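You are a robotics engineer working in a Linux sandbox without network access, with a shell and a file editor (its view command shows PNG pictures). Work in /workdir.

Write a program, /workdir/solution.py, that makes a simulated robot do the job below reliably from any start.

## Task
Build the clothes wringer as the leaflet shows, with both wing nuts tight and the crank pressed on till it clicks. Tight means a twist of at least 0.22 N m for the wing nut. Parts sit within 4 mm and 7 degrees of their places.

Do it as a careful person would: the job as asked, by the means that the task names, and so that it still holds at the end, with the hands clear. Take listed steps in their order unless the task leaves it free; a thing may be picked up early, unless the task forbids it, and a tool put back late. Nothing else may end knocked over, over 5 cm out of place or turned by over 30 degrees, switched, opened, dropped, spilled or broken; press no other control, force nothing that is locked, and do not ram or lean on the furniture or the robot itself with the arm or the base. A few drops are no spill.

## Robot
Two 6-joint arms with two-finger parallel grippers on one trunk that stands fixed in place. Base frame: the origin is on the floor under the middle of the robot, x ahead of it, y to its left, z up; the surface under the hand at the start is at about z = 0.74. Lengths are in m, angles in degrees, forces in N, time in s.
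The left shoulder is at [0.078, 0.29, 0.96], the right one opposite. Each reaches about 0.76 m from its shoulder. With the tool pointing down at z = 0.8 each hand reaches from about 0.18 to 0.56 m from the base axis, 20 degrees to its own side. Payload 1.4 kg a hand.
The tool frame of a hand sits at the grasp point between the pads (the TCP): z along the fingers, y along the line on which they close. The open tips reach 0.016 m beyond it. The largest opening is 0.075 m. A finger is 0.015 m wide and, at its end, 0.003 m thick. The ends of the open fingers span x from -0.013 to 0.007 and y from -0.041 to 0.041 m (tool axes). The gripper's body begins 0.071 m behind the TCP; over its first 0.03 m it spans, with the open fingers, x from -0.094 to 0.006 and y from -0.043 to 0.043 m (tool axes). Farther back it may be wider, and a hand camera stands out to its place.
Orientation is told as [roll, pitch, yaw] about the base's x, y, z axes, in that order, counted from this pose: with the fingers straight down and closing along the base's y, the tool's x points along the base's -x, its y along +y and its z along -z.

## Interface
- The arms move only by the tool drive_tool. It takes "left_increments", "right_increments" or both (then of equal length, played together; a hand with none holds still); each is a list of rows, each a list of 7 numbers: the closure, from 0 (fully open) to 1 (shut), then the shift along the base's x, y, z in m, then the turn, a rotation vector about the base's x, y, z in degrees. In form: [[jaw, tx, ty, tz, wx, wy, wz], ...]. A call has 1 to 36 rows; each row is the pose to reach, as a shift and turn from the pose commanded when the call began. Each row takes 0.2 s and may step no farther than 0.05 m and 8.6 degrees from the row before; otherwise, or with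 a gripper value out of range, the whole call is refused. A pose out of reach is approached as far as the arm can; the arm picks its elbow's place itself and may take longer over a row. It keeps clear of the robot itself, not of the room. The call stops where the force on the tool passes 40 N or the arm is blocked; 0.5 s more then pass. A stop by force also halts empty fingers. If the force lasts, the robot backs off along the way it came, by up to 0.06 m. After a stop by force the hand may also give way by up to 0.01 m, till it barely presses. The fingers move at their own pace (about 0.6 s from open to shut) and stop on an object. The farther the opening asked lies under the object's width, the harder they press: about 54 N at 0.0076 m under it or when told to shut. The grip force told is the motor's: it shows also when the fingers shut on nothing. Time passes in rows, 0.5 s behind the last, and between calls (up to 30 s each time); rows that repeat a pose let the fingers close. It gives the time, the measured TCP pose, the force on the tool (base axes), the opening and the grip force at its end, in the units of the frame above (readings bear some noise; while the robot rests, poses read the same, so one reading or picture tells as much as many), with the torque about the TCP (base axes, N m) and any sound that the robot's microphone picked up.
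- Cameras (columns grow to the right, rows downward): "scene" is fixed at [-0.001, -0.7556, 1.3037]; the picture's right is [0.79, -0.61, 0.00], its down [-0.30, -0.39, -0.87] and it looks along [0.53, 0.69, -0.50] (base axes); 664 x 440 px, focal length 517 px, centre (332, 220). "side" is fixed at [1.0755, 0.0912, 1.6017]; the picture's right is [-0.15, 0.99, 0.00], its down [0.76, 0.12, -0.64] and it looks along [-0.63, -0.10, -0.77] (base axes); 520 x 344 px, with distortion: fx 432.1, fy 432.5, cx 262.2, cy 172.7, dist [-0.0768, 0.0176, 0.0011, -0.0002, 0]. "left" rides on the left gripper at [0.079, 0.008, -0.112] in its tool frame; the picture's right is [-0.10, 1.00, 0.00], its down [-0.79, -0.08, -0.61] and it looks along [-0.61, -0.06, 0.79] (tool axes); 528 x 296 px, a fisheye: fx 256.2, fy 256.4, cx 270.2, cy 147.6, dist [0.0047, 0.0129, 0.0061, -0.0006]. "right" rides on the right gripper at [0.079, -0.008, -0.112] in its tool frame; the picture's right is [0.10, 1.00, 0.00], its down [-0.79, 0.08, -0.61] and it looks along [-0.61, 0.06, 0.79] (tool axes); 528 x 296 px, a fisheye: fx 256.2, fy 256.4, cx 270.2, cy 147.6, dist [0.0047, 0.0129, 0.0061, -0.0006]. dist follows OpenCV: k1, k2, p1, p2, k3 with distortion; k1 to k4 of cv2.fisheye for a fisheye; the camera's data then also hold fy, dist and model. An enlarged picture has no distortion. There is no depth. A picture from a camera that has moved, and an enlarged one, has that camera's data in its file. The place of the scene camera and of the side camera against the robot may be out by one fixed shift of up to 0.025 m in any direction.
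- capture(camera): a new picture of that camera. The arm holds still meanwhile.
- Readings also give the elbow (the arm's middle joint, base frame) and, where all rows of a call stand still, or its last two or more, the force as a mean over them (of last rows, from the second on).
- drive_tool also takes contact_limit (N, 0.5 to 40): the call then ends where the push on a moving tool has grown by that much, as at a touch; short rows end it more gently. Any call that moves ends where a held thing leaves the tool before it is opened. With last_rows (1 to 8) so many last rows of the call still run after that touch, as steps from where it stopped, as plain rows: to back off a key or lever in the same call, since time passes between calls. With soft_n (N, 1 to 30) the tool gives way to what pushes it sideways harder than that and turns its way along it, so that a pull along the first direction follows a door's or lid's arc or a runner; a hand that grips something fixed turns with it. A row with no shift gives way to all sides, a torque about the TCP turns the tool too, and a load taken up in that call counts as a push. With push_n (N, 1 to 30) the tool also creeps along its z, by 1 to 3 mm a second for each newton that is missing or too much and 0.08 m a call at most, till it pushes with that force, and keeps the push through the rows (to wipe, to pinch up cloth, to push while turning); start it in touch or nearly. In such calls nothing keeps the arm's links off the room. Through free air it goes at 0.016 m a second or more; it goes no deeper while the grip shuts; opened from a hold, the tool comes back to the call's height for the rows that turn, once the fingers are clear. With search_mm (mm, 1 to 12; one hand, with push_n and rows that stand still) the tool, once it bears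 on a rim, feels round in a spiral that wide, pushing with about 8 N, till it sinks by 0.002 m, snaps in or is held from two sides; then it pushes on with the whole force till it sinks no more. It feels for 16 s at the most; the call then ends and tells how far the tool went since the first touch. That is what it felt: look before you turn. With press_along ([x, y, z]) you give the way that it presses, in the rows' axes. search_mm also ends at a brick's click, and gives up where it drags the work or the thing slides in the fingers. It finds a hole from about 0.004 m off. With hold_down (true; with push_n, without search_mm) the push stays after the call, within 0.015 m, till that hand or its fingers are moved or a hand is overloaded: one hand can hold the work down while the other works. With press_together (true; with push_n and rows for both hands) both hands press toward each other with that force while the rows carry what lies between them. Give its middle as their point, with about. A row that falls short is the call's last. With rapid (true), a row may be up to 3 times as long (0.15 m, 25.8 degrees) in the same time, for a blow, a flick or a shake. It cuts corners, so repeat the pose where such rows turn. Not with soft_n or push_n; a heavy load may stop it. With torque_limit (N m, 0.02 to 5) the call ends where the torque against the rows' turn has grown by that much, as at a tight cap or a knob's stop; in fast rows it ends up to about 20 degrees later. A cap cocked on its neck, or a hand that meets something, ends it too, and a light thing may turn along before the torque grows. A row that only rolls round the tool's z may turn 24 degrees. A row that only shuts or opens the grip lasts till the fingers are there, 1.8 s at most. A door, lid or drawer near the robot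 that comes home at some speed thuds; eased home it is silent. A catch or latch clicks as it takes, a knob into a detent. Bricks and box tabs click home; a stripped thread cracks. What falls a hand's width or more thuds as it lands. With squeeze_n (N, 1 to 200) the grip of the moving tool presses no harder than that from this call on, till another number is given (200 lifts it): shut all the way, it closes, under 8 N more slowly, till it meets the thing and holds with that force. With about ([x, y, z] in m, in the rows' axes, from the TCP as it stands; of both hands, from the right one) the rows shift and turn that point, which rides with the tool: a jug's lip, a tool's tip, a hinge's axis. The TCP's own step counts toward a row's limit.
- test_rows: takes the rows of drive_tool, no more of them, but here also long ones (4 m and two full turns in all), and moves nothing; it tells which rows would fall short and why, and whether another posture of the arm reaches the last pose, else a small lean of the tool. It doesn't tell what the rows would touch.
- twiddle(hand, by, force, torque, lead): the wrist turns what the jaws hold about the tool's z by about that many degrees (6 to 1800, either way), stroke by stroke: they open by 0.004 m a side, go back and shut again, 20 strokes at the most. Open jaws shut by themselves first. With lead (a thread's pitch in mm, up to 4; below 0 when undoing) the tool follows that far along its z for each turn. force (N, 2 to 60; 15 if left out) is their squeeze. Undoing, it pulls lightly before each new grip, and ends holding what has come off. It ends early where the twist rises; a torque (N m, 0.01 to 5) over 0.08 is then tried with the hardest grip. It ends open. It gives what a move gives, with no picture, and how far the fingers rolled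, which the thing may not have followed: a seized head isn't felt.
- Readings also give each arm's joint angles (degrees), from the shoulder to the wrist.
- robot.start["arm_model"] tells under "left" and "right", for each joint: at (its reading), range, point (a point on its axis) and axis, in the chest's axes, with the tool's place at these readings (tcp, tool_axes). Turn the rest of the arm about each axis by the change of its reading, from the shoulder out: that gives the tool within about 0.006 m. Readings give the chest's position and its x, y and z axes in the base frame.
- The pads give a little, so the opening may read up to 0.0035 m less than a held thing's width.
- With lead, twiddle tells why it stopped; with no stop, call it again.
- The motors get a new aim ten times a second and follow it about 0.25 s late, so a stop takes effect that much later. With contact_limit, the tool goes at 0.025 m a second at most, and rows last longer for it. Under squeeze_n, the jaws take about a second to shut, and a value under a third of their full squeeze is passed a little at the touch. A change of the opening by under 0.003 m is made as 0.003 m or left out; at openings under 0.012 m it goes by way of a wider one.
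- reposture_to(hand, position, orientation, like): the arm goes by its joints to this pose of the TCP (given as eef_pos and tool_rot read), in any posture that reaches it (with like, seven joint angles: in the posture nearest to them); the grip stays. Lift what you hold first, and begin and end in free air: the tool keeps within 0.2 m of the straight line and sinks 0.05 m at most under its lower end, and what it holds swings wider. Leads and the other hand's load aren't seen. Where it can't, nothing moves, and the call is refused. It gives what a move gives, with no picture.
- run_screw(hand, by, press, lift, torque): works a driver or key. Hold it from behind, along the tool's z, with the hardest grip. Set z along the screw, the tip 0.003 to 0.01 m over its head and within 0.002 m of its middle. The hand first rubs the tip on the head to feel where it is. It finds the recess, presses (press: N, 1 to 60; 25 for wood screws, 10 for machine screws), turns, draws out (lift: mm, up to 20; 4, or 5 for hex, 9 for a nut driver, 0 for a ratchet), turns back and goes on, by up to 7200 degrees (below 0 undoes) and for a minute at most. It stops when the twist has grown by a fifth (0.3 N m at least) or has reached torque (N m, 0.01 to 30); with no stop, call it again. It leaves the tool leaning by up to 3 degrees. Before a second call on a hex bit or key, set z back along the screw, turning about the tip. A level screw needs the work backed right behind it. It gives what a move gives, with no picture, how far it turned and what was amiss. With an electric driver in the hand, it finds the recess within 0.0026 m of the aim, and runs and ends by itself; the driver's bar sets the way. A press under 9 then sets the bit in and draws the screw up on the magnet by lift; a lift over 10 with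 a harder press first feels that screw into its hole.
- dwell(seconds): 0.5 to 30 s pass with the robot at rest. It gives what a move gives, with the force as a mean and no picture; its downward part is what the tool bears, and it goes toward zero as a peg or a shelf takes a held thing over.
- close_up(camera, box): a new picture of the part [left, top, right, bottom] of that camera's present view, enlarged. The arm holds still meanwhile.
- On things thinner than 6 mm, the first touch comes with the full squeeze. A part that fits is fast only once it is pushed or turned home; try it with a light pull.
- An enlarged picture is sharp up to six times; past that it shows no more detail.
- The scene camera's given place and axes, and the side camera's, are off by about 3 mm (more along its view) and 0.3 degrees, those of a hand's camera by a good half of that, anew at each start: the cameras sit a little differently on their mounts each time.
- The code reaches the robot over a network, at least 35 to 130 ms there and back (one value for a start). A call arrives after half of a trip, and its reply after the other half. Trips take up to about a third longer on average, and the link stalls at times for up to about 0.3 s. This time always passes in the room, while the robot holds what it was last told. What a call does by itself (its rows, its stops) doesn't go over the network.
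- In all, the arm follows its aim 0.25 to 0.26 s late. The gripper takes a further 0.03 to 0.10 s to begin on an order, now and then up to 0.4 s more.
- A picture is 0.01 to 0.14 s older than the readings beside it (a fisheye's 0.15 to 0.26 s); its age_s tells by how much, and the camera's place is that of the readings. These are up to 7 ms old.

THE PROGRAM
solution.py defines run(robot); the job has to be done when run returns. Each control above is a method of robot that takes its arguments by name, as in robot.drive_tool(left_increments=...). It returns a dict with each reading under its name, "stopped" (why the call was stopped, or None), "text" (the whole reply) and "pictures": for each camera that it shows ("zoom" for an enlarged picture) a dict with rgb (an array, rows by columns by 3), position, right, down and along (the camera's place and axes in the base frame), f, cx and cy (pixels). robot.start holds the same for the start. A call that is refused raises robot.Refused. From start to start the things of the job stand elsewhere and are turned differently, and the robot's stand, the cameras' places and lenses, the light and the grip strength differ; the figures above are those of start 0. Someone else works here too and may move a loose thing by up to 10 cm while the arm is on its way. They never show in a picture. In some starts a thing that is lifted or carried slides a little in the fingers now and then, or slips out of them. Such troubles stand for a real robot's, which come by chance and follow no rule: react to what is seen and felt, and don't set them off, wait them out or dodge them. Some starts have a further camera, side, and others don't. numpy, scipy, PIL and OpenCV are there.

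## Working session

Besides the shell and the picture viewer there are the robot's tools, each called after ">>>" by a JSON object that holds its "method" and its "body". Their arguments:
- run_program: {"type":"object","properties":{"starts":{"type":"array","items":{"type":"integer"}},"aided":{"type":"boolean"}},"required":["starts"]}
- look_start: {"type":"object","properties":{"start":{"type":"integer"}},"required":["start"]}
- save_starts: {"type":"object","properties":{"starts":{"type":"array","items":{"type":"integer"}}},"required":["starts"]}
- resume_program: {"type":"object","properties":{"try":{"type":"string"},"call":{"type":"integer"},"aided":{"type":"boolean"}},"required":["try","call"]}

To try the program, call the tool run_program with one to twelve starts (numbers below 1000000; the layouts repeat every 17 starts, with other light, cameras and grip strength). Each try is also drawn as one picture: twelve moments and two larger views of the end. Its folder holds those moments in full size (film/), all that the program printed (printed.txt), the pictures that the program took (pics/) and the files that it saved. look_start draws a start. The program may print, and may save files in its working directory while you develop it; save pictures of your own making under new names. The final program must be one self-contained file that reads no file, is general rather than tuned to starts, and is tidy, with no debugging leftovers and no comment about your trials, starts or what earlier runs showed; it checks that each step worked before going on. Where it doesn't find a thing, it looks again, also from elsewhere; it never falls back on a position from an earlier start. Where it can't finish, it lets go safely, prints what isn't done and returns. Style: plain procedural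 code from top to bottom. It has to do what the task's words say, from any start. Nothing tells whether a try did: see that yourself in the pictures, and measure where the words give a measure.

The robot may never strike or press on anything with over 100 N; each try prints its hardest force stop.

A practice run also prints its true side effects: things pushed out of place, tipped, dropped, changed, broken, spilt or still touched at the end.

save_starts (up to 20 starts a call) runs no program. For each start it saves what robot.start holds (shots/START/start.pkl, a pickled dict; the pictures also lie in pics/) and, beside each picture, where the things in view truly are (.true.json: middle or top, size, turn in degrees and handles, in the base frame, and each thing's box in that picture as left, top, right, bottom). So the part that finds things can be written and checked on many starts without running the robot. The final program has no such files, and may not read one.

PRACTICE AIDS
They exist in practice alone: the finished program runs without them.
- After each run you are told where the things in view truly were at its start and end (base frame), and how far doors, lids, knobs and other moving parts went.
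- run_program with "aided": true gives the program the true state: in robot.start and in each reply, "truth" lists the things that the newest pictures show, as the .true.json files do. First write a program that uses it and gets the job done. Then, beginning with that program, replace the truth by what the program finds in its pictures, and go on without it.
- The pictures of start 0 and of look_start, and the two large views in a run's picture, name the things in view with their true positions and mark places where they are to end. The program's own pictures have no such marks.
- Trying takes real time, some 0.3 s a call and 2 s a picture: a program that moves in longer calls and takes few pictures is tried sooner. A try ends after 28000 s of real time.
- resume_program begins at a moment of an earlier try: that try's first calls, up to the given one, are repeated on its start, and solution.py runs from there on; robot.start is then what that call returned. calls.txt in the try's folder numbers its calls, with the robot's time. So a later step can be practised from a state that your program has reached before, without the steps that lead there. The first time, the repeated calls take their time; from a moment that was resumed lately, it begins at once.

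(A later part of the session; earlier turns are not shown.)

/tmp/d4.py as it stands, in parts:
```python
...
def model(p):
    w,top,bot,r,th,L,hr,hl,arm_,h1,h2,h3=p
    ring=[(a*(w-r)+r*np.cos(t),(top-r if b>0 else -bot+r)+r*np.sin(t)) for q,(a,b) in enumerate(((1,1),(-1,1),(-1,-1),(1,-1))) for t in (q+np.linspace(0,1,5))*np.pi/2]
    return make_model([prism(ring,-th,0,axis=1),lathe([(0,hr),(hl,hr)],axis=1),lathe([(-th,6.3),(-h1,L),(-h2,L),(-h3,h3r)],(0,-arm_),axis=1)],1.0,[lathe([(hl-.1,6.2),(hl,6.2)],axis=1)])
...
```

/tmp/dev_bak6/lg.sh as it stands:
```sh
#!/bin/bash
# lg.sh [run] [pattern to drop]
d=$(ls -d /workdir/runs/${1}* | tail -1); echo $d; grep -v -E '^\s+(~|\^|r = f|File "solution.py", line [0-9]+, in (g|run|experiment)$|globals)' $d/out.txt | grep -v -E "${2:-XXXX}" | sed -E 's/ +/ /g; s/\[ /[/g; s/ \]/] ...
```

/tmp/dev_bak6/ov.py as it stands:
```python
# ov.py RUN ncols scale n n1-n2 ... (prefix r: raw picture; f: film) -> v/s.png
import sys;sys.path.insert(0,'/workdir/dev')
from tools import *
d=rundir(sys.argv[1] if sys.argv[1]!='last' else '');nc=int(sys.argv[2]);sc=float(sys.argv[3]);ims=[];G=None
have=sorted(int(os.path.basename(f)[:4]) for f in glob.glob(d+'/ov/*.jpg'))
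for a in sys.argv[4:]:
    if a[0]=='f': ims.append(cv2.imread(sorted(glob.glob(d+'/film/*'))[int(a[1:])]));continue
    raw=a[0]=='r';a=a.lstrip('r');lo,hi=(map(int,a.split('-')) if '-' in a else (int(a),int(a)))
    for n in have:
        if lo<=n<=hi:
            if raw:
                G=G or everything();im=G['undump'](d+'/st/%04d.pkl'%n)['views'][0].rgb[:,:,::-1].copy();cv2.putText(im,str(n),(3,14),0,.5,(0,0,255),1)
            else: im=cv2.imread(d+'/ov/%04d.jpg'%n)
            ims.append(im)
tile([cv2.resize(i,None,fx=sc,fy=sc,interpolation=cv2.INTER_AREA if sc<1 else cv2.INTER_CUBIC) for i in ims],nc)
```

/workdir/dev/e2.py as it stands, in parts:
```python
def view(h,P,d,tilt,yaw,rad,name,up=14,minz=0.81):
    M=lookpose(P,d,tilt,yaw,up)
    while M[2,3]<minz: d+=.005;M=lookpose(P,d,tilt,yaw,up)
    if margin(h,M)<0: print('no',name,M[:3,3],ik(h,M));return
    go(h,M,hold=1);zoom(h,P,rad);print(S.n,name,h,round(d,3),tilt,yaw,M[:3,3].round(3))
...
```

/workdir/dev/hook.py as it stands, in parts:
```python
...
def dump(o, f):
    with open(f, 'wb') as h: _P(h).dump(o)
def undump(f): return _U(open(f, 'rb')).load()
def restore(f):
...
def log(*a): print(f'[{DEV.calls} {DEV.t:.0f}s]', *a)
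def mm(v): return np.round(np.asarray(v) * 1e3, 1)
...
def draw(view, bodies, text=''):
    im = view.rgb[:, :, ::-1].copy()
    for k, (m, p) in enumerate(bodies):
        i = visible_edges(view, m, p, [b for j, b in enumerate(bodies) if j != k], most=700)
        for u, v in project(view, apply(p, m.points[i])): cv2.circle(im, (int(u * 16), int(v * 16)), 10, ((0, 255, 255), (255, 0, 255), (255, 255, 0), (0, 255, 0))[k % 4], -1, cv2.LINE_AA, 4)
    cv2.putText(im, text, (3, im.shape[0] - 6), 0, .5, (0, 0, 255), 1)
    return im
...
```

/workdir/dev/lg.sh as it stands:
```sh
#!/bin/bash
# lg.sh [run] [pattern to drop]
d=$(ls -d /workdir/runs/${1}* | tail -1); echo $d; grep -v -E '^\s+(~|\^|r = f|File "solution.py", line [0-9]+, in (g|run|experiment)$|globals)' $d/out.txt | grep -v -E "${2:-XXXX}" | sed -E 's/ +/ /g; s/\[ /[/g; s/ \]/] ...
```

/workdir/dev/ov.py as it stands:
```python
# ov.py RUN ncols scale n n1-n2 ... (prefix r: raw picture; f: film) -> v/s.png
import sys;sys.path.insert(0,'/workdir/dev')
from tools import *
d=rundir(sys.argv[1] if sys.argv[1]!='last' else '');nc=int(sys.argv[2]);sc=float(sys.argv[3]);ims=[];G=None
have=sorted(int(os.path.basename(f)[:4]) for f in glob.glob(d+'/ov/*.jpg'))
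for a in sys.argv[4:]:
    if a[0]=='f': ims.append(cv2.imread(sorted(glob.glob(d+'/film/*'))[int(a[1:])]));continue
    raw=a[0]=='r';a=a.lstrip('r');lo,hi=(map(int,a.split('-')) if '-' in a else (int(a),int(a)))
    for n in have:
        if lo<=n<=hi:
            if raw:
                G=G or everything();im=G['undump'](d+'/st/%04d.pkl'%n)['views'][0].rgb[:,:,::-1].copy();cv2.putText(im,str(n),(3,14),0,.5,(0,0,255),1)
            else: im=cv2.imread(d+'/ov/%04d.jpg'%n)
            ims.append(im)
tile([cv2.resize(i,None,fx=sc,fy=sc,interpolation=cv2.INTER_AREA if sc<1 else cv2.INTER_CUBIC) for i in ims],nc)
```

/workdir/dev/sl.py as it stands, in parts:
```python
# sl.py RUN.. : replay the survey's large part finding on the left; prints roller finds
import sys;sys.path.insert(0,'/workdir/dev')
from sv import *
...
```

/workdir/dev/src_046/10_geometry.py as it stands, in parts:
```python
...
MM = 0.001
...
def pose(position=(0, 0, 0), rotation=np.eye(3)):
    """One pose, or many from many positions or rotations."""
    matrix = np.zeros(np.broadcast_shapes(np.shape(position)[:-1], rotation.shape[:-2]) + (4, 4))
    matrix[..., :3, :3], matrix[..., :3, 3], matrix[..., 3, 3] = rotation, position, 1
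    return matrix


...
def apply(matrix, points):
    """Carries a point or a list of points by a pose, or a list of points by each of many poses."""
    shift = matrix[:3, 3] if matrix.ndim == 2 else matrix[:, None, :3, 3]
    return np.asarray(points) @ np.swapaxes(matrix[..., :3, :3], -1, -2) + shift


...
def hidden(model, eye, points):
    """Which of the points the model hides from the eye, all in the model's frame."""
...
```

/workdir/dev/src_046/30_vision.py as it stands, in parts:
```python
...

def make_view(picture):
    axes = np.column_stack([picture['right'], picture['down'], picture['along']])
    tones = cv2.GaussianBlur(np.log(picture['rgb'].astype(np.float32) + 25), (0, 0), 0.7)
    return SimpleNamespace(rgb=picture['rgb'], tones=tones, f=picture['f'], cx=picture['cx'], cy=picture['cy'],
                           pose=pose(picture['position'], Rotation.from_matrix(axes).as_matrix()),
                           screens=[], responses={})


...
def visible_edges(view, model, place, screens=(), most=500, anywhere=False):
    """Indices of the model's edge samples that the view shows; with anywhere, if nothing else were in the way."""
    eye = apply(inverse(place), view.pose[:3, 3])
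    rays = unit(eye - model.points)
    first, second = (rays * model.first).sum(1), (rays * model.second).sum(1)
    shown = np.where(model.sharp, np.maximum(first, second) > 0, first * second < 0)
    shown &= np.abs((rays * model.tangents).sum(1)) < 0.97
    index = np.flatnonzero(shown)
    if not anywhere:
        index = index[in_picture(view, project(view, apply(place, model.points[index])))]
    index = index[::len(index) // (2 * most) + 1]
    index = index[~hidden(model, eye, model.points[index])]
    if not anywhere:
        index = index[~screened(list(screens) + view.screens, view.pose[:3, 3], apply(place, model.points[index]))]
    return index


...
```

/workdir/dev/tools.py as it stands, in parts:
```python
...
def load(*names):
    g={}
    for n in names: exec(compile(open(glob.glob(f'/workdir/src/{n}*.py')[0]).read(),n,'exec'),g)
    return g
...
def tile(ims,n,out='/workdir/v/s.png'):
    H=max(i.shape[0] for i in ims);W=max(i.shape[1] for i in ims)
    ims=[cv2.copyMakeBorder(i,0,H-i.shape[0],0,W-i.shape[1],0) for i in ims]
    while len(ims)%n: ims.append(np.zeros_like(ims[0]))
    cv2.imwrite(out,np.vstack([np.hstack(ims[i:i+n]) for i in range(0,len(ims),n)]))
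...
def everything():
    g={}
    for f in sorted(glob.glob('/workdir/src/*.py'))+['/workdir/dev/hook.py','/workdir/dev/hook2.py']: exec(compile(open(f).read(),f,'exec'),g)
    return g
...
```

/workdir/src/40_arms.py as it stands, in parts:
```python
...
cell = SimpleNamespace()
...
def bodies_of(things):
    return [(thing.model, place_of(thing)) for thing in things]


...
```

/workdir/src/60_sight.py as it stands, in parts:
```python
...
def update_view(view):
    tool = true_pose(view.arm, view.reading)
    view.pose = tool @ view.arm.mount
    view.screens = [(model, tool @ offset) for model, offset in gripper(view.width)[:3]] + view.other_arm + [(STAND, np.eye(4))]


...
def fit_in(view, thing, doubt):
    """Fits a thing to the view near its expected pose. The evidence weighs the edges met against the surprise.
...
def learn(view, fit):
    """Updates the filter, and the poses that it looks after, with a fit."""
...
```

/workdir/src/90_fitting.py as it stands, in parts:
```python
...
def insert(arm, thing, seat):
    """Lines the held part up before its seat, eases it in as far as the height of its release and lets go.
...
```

```bash
cd /workdir; python3 dev/ov.py 046_start60 4 0.6 888-912; dev/lg.sh 046_start60 | awk -F'[][ ]' '$2>=886 && $2<=905' | grep " fit " | cut -c1-100; cat > /tmp/a.py <<'E'
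import sys; sys.path.insert(0,'dev'); from tools import *
g=everything(); globals().update(g)
for n in (889,901,918,934,951,967,979):
    d=restore(f'runs/046_start60/st/{n:04d}.pkl'); a=cell.arms[0]; print(n,a.joints.round(1),a.sag.round(1))
E
python3 /tmp/a.py
```

```text
[887 1550s] fit l feed board 0.89 n172 x1 e80 [-0.1 -0.6 0.1] [-0. -0.9 -0.1]
[889 1556s] fit l frame 0.79 n173 x4 e63 [-0.8 -1.5 -0.6] [-0.1 -0.5 -0.6]
[889 1556s] fit l feed board 0.76 n92 x1 e31 [0.4 -0.3 0.] [0. 0.8 0.4]
[892 1563s] fit r frame 0.61 n29 x1 e5 [2.3 -0.3 -0.5] [0. 0.1 -0.]
[892 1563s] fit r frame 0.53 n34 x1 e4 BOLD [3.6 -0.8 0.1] [0.1 0.3 -0.8]
[892 1563s] fit r feed board 0.79 n122 x20 e39 [2.1 -6.7 -7.5] [-0.2 -0.6 -0.6]
[893 1563s] fit r frame 0.00 n0 x0 e-0 [0. 0. 0.] [0. 0. 0.]
[893 1563s] fit r feed board 0.55 n218 x13 e25 [0.7 -2.8 -3.7] [-0.3 0. -0.3]
[893 1563s] fit r feed board 0.84 n204 x69 e62 BOLD [2.5 7.1 -11.3] [-1.4 -8. -0.4]
[895 1568s] fit r frame 0.67 n72 x12 e14 [1.9 1.1 4.8] [-0.2 0.1 0.1]
[895 1568s] fit r feed board 0.54 n3 x8 e-2 [-1.9 -0.7 -6.] [-1.6 0.1 0.1]
[896 1568s] fit r frame 0.61 n8 x1 e1 [0.6 -0.2 1.4] [-0. 0. -0.]
[896 1568s] fit r feed board 0.79 n37 x10 e11 [0.9 0.5 4.] [1. 0.5 -0.2]
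[897 1568s] fit r frame 0.70 n51 x3 e13 [-1. 0.8 -0.7] [-0.1 0. -0.2]
[897 1568s] fit r feed board 0.64 n5 x7 e-1 [-2.1 1.6 -1.9] [-0. -0.2 -0.]
[899 1572s] fit r frame 0.58 n12 x1 e2 [0.2 -0.7 -0.3] [-0. -0. 0.]
[899 1572s] fit r feed board 0.56 n22 x1 e3 [0.5 -0.3 0.9] [0.1 0.1 0.]
[900 1572s] fit r frame 0.70 n43 x1 e12 [-0.2 0. -0.5] [-0. -0. -0.]
[900 1572s] fit r feed board 0.00 n0 x0 e-0 [0. 0. 0.] [0. 0. 0.]
[901 1572s] fit l frame 0.79 n160 x4 e58 [0.3 0.2 -0.4] [-0.3 -0.6 -0.4]
[901 1572s] fit l feed board 0.50 n75 x53 e-12 [0.1 -0.7 5.5] [0.2 -0.1 -0.]
[901 1572s] fit l feed board 0.53 n104 x24 e3 BOLD [34.3 11.4 1.6] [0.3 1. -6.8]
[903 1575s] fit r frame 0.53 n13 x1 e1 [0.3 -0.9 -0.4] [-0. -0. -0.]
[903 1575s] fit r feed board 0.59 n17 x3 e2 [5.3 -6.3 4.1] [0.1 -0.1 -0.2]
[904 1575s] fit r frame 0.68 n36 x0 e10 [0. 0.1 -0.] [0. -0. -0.]
[904 1575s] fit r feed board 0.00 n0 x0 e-0 [0. 0. 0.] [0. 0. 0.]
[905 1575s] fit l frame 0.76 n158 x1 e54 [-0.2 0.1 -0.1] [-0.2 -0.2 -0.2]
[905 1575s] fit l feed board 0.48 n70 x51 e-13 [8.7 -8.4 5.5] [-0.1 -0.4 -6.2]
[905 1575s] fit l feed board 0.46 n142 x27 e-4 BOLD [16.2 24.4 2.1] [1.5 0.5 2.1]
889 [ -5.1  58.7  91.4 -59.2 -62.4 -91.9] [ 0.1 -0.1 -0.1 -0.3 -0.2 -0.2]
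901 [ -5.2  58.1  92.4 -53.4 -62.4 -90.5] [-0.   0.1 -0.1 -0.4  0.  -0.2]
918 [ -5.3  57.8  92.7 -53.5 -62.1 -90.3] [-0.1  0.2 -0.1 -0.2 -0.2 -0.1]
934 [ -5.5  58.5  93.3 -56.  -61.1 -91.4] [-0.4  0.4  0.5 -0.4 -1.7 -0.3]
951 [ -5.6  57.   99.4 -65.8 -54.7 -92. ] [-0.7  0.2  0.9 -0.6 -4.  -0.3]
967 [ -7.3  49.4 120.9 -75.9 -29.4 -91.1] [-1.7  1.   1.4 -1.5 -7.8  0.3]
979 [ -8.2  47.9 126.9 -76.3 -20.5 -96.5] [-2.   1.1  1.6 -2.6 -8.7  0.5]
```

View /workdir/v/s.png

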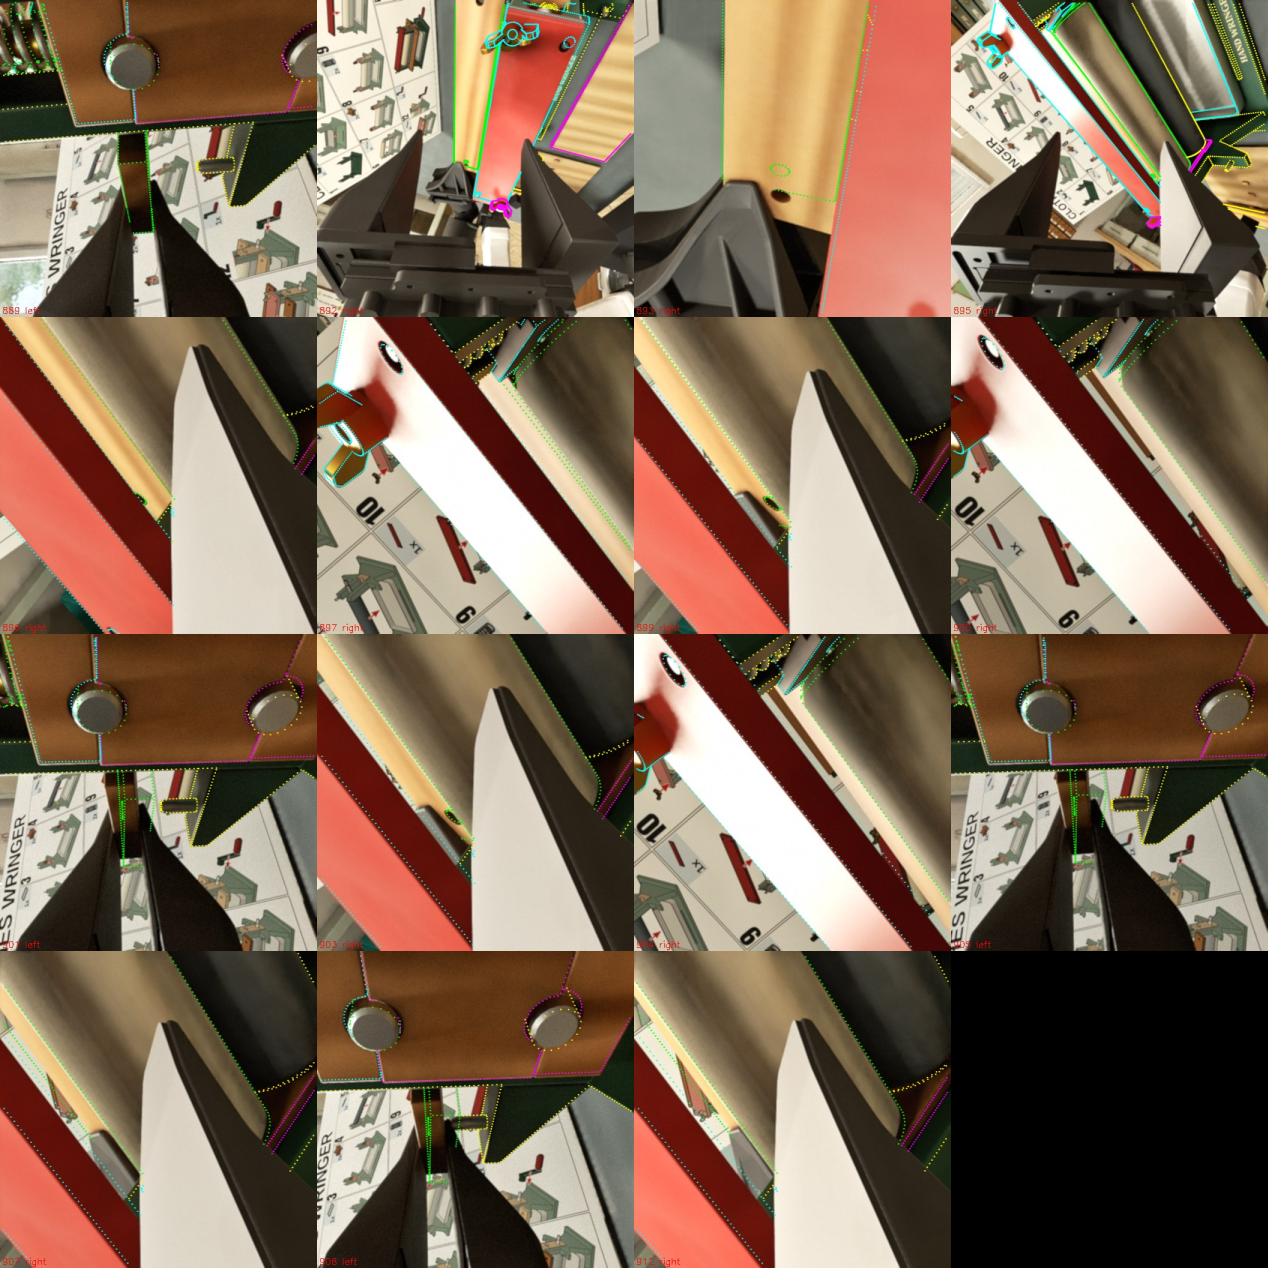

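```bash
cd /workdir; cat > /tmp/a.py <<'E'
import sys; sys.path.insert(0,'dev'); from tools import *
g=everything(); globals().update(g)
d=restore('runs/046_start60/st/0892.pkl'); v=d['views'][0]
print(cell.arms[1].joints.round())
br=[t for t in cell.things if t.kind=='bridge'][0]; fb=cell.subject
ims=[draw(v,bodies_of(cell.things),'before')]
for t in (br,cell.frame,fb):
    f=fit_in(v,t,cell.doubt); print(t.kind,f.score,f.count,f.twist@f.weight@f.twist,mm(f.twist[:3]),np.degrees(f.twist[3:]), mm(np.sqrt(np.diag(f.effects@cell.doubt@f.effects.T))[:3]))
learn(v,fit_in(v,br,cell.doubt))
for t in (cell.frame,fb):
    f=fit_in(v,t,cell.doubt); print(t.kind,f.score,f.count,f.twist@f.weight@f.twist,mm(f.twist[:3]),np.degrees(f.twist[3:]))
ims.append(draw(v,bodies_of(cell.things),'after bridge'))
e,dd=cell.errors.copy(),cell.doubt.copy()
v2=undump('runs/046_start60/st/0893.pkl')['views'][0]; v2.arm=cell.arms[1]; v2.tones = cv2.GaussianBlur(np.log(v2.rgb.astype(np.float32) + 25), (0, 0), 0.7); v2.responses = {}; update_view(v2)
ims.append(draw(v2,bodies_of(cell.things),'893'))
f=fit_in(v2,fb,cell.doubt); print(f.score,f.count,f.twist@f.weight@f.twist,mm(f.twist[:3]),np.degrees(f.twist[3:]))
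tile(ims,3)
E
python3 /tmp/a.py
```

```text
[ 25.  26.  48.  84.  10. -70.]
bridge 0.7387633236238281 152.02389966876248 2.435043674821442 [ 2.5 -0.8 -0.2] [0.12 0.02 0.17] [1.8 1.8 1.4]
frame 0.6096407445208585 28.677569793378183 1.2752535216406067 [ 2.3 -0.3 -0.5] [ 0.03  0.1  -0.03] [2.1 2.1 1.4]
feed board 0.7910115229036846 122.12877972856384 19.634385555109414 [ 2.1 -6.7 -7.5] [-0.24 -0.6  -0.65] [2.4 2.  1.6]
frame 0.6529356495267824 33.736168594722514 0.360261461630441 [-0.4  0.3  0.1] [-0.02  0.15 -0.09]
feed board 0.8756378758713266 70.65302822322577 2.415083691669682 [-1.9  0.6 -1.1] [ 0.17  0.14 -0.68]
0.7946064059361377 124.18238017371115 19.138594285907622 [-0.8  1.3 -3. ] [1.51 1.67 0.13]
```

View /workdir/v/s.png

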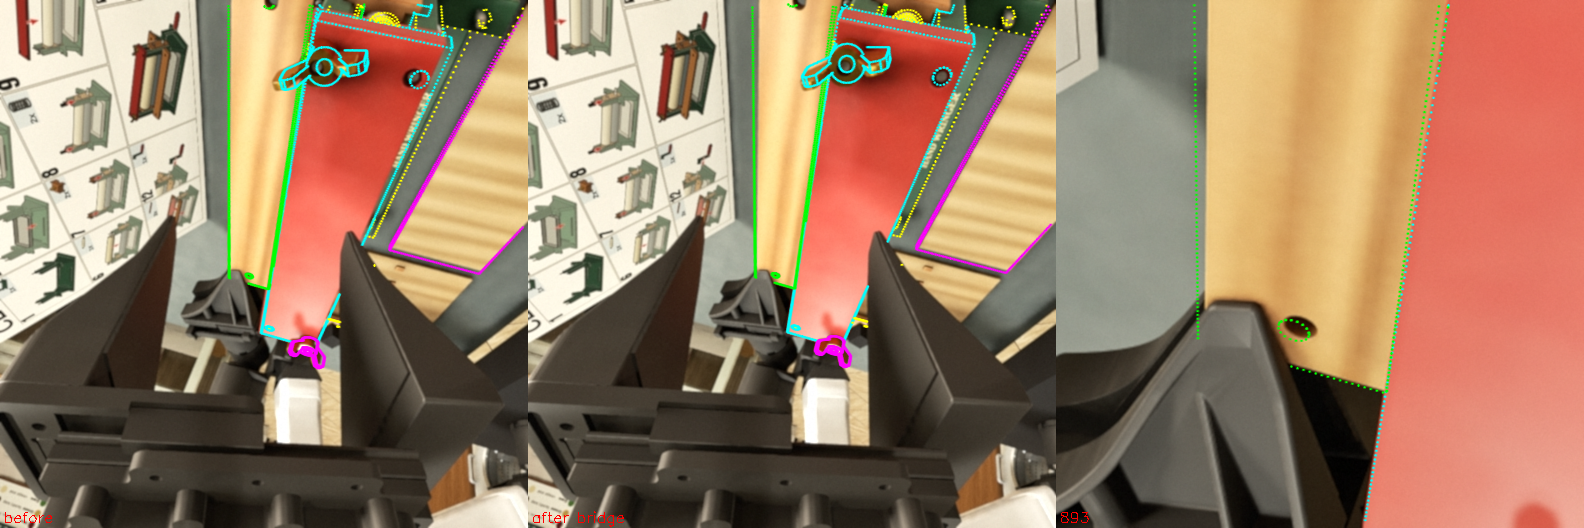

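```bash
cd /workdir; sed -n 95,203p src/10_geometry.py
```

```text
                     for place, radius in profile for a in angles])


def depth_in(planes, points):
    """How far points lie outside a convex solid (negative inside)."""
    return (points @ planes[:, :3].T + planes[:, 3]).max(axis=-1)


def make_model(shapes, spacing=1.5, marks=(), above=-np.inf):
    """A union of convex shapes with points sampled on their edges above a height. Marks add edges but no matter."""
    hulls = [ConvexHull(shape * MM) for shape in list(shapes) + list(marks)]
    solids = [np.unique(np.round(np.vstack([hull.equations, np.c_[np.eye(3), -hull.max_bound], np.c_[-np.eye(3), hull.min_bound]]), 6), axis=0)
              for hull in hulls[:len(shapes)]]
    rows = []
    for index, hull in enumerate(hulls):
        samples = []
        for face, neighbours in enumerate(hull.neighbors):
            for corner, other in enumerate(neighbours):
                first, second = hull.equations[face, :3], hull.equations[other, :3]
                if other < face or first @ second > 0.9995:
                    continue
                a, b = hull.points[np.delete(hull.simplices[face], corner)]
                length = np.linalg.norm(b - a)
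                count = max(1, round(length / (spacing * MM)))
                for share in (np.arange(count) + 0.5) / count:
                    samples.append([*(a + share * (b - a)), *(b - a) / length, *first, *second, length / count])
        samples = np.array(samples)
        points, first, second = samples[:, :3], samples[:, 6:9], samples[:, 9:12]
        sharp = (first * second).sum(1) < 0.85
        covered = np.zeros((3, len(points)), bool)
        for probe, way in enumerate((first + second, first - second, second - first)):
            for planes in solids[:index] + solids[index + 1:] if index < len(solids) else ():
                covered[probe] |= depth_in(planes, points + 0.3 * MM * unit(way)) < 0
        keep = np.where(sharp, covered.sum(0) % 2 == 0, ~covered[0])
        rows.append(np.column_stack([samples, sharp, (points[:, 2] > above * MM) | (index >= len(solids))])[keep])
    rows = np.vstack(rows)
    corners = [hull.points[hull.vertices] for hull in hulls[:len(shapes)]]
    middles = np.array([(c.min(0) + c.max(0)) / 2 for c in corners])
    everything = np.vstack(corners)
    outline = np.vstack([everything, rows[:, :3]])
    outline = outline[np.unique(np.round(outline / (2 * spacing * MM)), axis=0, return_index=True)[1]]
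    rows = rows[rows[:, 14] > 0]
    return SimpleNamespace(
        points=rows[:, :3], tangents=rows[:, 3:6], first=rows[:, 6:9], second=rows[:, 9:12],
        lengths=rows[:, 12], sharp=rows[:, 13] > 0, solids=solids, middles=middles, outline=outline, pieces=corners, holes=(),
        corners=everything[ConvexHull(everything).vertices], boxes=np.array([(c.min(0), c.max(0)) for c in corners]),
        radii=np.array([np.linalg.norm(c - m, axis=1).max() for c, m in zip(corners, middles)]),
        centre=(everything.min(0) + everything.max(0)) / 2, size=np.linalg.norm(np.ptp(everything, axis=0)) / 2)


def hidden(model, eye, points):
    """Which of the points the model hides from the eye, all in the model's frame."""
    result = np.zeros(len(points), bool)
    rays = eye - points
    lengths = (rays * rays).sum(1)
    for planes, middle, radius in zip(model.solids, model.middles, model.radii):
        share = np.clip(((middle - points) * rays).sum(1) / lengths, 0, 1)
        near = np.flatnonzero(~result & (((points + share[:, None] * rays - middle) ** 2).sum(1) < radius ** 2))
        if len(near):
            height = points[near] @ planes[:, :3].T + planes[:, 3] + 0.15 * MM
            slope = rays[near] @ planes[:, :3].T + 1e-12
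            crossing = -height / slope
            result[near] = np.where(slope < 0, crossing, 0).max(1).clip(0) < np.where(slope > 0, crossing, 1).min(1)
    return result


def screened(bodies, eye, points):
    """Which of the points any of the bodies, a list of (model, pose), hides from the eye."""
    result = np.zeros(len(points), bool)
    for model, place in bodies:
        back = inverse(place)
        result[~result] = hidden(model, apply(back, eye), apply(back, points[~result]))
    return result


def distances(model, points, cap):
    """How far points lie from the model, up to the cap, all in the model's frame."""
    flat = points.reshape(-1, 3)
    result = np.full(len(flat), cap)
    near = np.arange(len(flat))
    for axis, (low, high) in enumerate(zip(model.boxes[:, 0].min(0), model.boxes[:, 1].max(0))):
        near = near[np.abs(flat[near, axis] - (low + high) / 2) < (high - low) / 2 + cap]
    columns = flat[near].T.copy()
    for planes, (low, high) in zip(model.solids, model.boxes) if len(near) else ():
        inside = near[((columns > low[:, None] - cap) & (columns < high[:, None] + cap)).all(0)]
        if len(inside):
            result[inside] = np.minimum(result[inside], depth_in(planes, flat[inside]))
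    return result.reshape(points.shape[:-1])


def clearance(movers, places, obstacles, cap=0.012):
    """The least distance, up to the cap, between the movers at each of their places and the obstacles.

    Movers and obstacles are lists of (model, pose); the movers' poses are relative to the places.
    """
    result = np.full(len(places), cap)
    for model, offset in movers:
        poses = places @ offset
        centres = apply(poses, model.centre[None])[:, 0]
        for other, place in obstacles:
            local = apply(inverse(place), centres)[:, None]
            apart = np.maximum(other.boxes[:, 0] - local, local - other.boxes[:, 1]).clip(0)
            near = np.flatnonzero((np.linalg.norm(apart, axis=2).min(1) < model.size + cap) & (result > -2 * MM))
            for some in np.array_split(near, len(near) // 300 + 1) if len(near) else ():
                relative = inverse(place) @ poses[some]
                ours = distances(other, apply(relative, model.outline), cap).min(1)
                theirs = distances(model, apply(inverse(relative), other.outline), cap).min(1)
                result[some] = np.minimum.reduce([result[some], ours, theirs])
    return result
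```

```bash
cd /workdir; cat > /tmp/e5.py <<'E'
import sys; sys.path.insert(0,'/workdir/dev'); from sub import *
sub('10',('''def hidden(model, eye, points):
    """Which of the points the model hides from the eye, all in the model's frame."""''','''def hidden(model, eye, points, margin=-0.15 * MM):
    """Which of the points the model, grown by the margin, hides from the eye, all in the model's frame."""'''),
("zip(model.solids, model.middles, model.radii):\n        share","zip(model.solids, model.middles, model.radii + margin):\n        share"),
("planes[:, 3] + 0.15 * MM","planes[:, 3] - margin"),
("def screened(bodies, eye, points):","def screened(bodies, eye, points, margin=-0.15 * MM):"),
("apply(back, points[~result]))","apply(back, points[~result]), margin)"))
sub('30',('''if nothing else were in the way."""''','''if nothing else were in the way.

    Samples close beside the outline of a nearer body don't count, for that outline would be taken for them.
    """'''),
("""    if not anywhere:
        index = index[~screened(list(screens) + view.screens, view.pose[:3, 3], apply(place, model.points[index]))]
""","""    for nearer, margin in () if anywhere else ((0, -0.15 * MM), (8 * MM, MARGIN)):
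        points = apply(place, model.points[index] + nearer * rays[index])
        index = index[~screened(list(screens) + view.screens, view.pose[:3, 3], points, margin)]
"""),
("def make_view(picture):","MARGIN = 1.5 * MM\n\n\ndef make_view(picture):"))
E
python3 /tmp/e5.py; cat > dev/mg.py <<'E'
import sys; sys.path.insert(0,'dev'); from tools import *
g=everything(); globals().update(g)
part=int(sys.argv[1]); rows=[]
fs=sorted(glob.glob('runs/046_start*/st/[0-9]*.pkl'))
rng=np.random.default_rng(0); fs=[fs[i] for i in rng.permutation(len(fs))[:1400]][part::2]
for f in fs:
    d=restore(f); v=d['views'][0]
    for t in (cell.frame,cell.subject):
        if t is None or (t is cell.frame and rng.random()<.5): continue
        r=[]
        for m in (-1e-3,1.5e-3,2.5e-3):
            g['MARGIN']=m; fit=fit_in(v,t,cell.doubt); r+=[fit.score,fit.count,fit.twist@fit.weight@fit.twist,fit.evidence]
        rows.append((f,t.kind,r))
pickle.dump(rows,open(f'/tmp/mg{part}.pkl','wb'))
E
export OMP_NUM_THREADS=1 OPENBLAS_NUM_THREADS=1; time (python3 dev/mg.py 0 & python3 dev/mg.py 1; wait); cat > /tmp/b.py <<'E'
import pickle,numpy as np
rows=pickle.load(open('/tmp/mg0.pkl','rb'))+pickle.load(open('/tmp/mg1.pkl','rb'))
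for k in sorted({r[1] for r in rows}):
    A=np.array([r[2] for r in rows if r[1]==k]).reshape(-1,3,4); A=A[A[:,0,1]>20]
    if len(A): print(k,len(A),*[f'| s{np.median(A[:,j,0]):.2f} n{np.median(A[:,j,1]):.0f} seen{(A[:,j,3]>(6 if k=="frame" else 3)).sum()} x>10:{((A[:,j,2]>10)&(A[:,j,3]>3)).sum()} mx{np.minimum(A[:,j,2],30).mean():.1f}' for j in range(3)])
E
python3 /tmp/b.py
```

```text
bottom bearing 119 | s0.71 n164 seen119 x>10:0 mx1.0 | s0.73 n150 seen118 x>10:0 mx1.0 | s0.73 n141 seen115 x>10:1 mx1.4
bridge 117 | s0.82 n165 seen115 x>10:10 mx4.1 | s0.83 n151 seen115 x>10:11 mx4.3 | s0.83 n139 seen114 x>10:8 mx3.9
crank 86 | s0.73 n155 seen85 x>10:1 mx2.8 | s0.74 n149 seen86 x>10:2 mx2.8 | s0.74 n139 seen86 x>10:3 mx2.9
cream roller 58 | s0.81 n121 seen58 x>10:4 mx2.3 | s0.82 n112 seen58 x>10:3 mx1.8 | s0.83 n99 seen57 x>10:3 mx2.1
drip pan 58 | s0.77 n190 seen56 x>10:4 mx4.1 | s0.79 n177 seen56 x>10:4 mx3.7 | s0.79 n172 seen56 x>10:4 mx3.5
feed board 206 | s0.83 n134 seen187 x>10:24 mx6.0 | s0.84 n124 seen185 x>10:23 mx5.3 | s0.84 n115 seen183 x>10:25 mx5.1
frame 640 | s0.70 n108 seen605 x>10:21 mx2.7 | s0.72 n96 seen600 x>10:15 mx2.5 | s0.73 n87 seen588 x>10:20 mx2.6
grey roller 82 | s0.73 n106 seen80 x>10:5 mx3.8 | s0.74 n101 seen76 x>10:5 mx4.1 | s0.74 n91 seen76 x>10:5 mx3.6
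pinned bearing 104 | s0.72 n138 seen103 x>10:0 mx1.0 | s0.74 n131 seen102 x>10:0 mx1.1 | s0.74 n125 seen102 x>10:0 mx0.9
spring 94 | s0.51 n202 seen87 x>10:7 mx3.3 | s0.53 n178 seen83 x>10:10 mx3.8 | s0.54 n151 seen79 x>10:9 mx3.6
tall bearing 107 | s0.74 n226 seen106 x>10:4 mx2.4 | s0.75 n217 seen105 x>10:4 mx2.4 | s0.75 n209 seen105 x>10:4 mx2.4
wing nut 273 | s0.68 n114 seen257 x>10:15 mx3.4 | s0.69 n108 seen246 x>10:14 mx3.4 | s0.69 n104 seen245 x>10:14 mx3.3
real	9m13.140s
user	18m9.670s
sys	0m1.497s
```

```bash
cd /workdir && wc -l src/*.py && ls runs | tail -15
```

```text
   203 src/10_geometry.py
   156 src/20_models.py
   208 src/30_vision.py
   205 src/40_arms.py
   267 src/50_motion.py
   179 src/60_sight.py
   245 src/65_search.py
   140 src/70_survey.py
   294 src/75_grips.py
    46 src/80_seats.py
   229 src/85_handling.py
   113 src/88_nuts.py
    83 src/89_crank.py
   248 src/90_fitting.py
    98 src/95_job.py
  2714 total
044_start34
045_start34
046_start44
046_start45
046_start46
046_start47
046_start48
046_start49
046_start50
046_start51
046_start52
046_start53
046_start56
046_start60
047_start45
```

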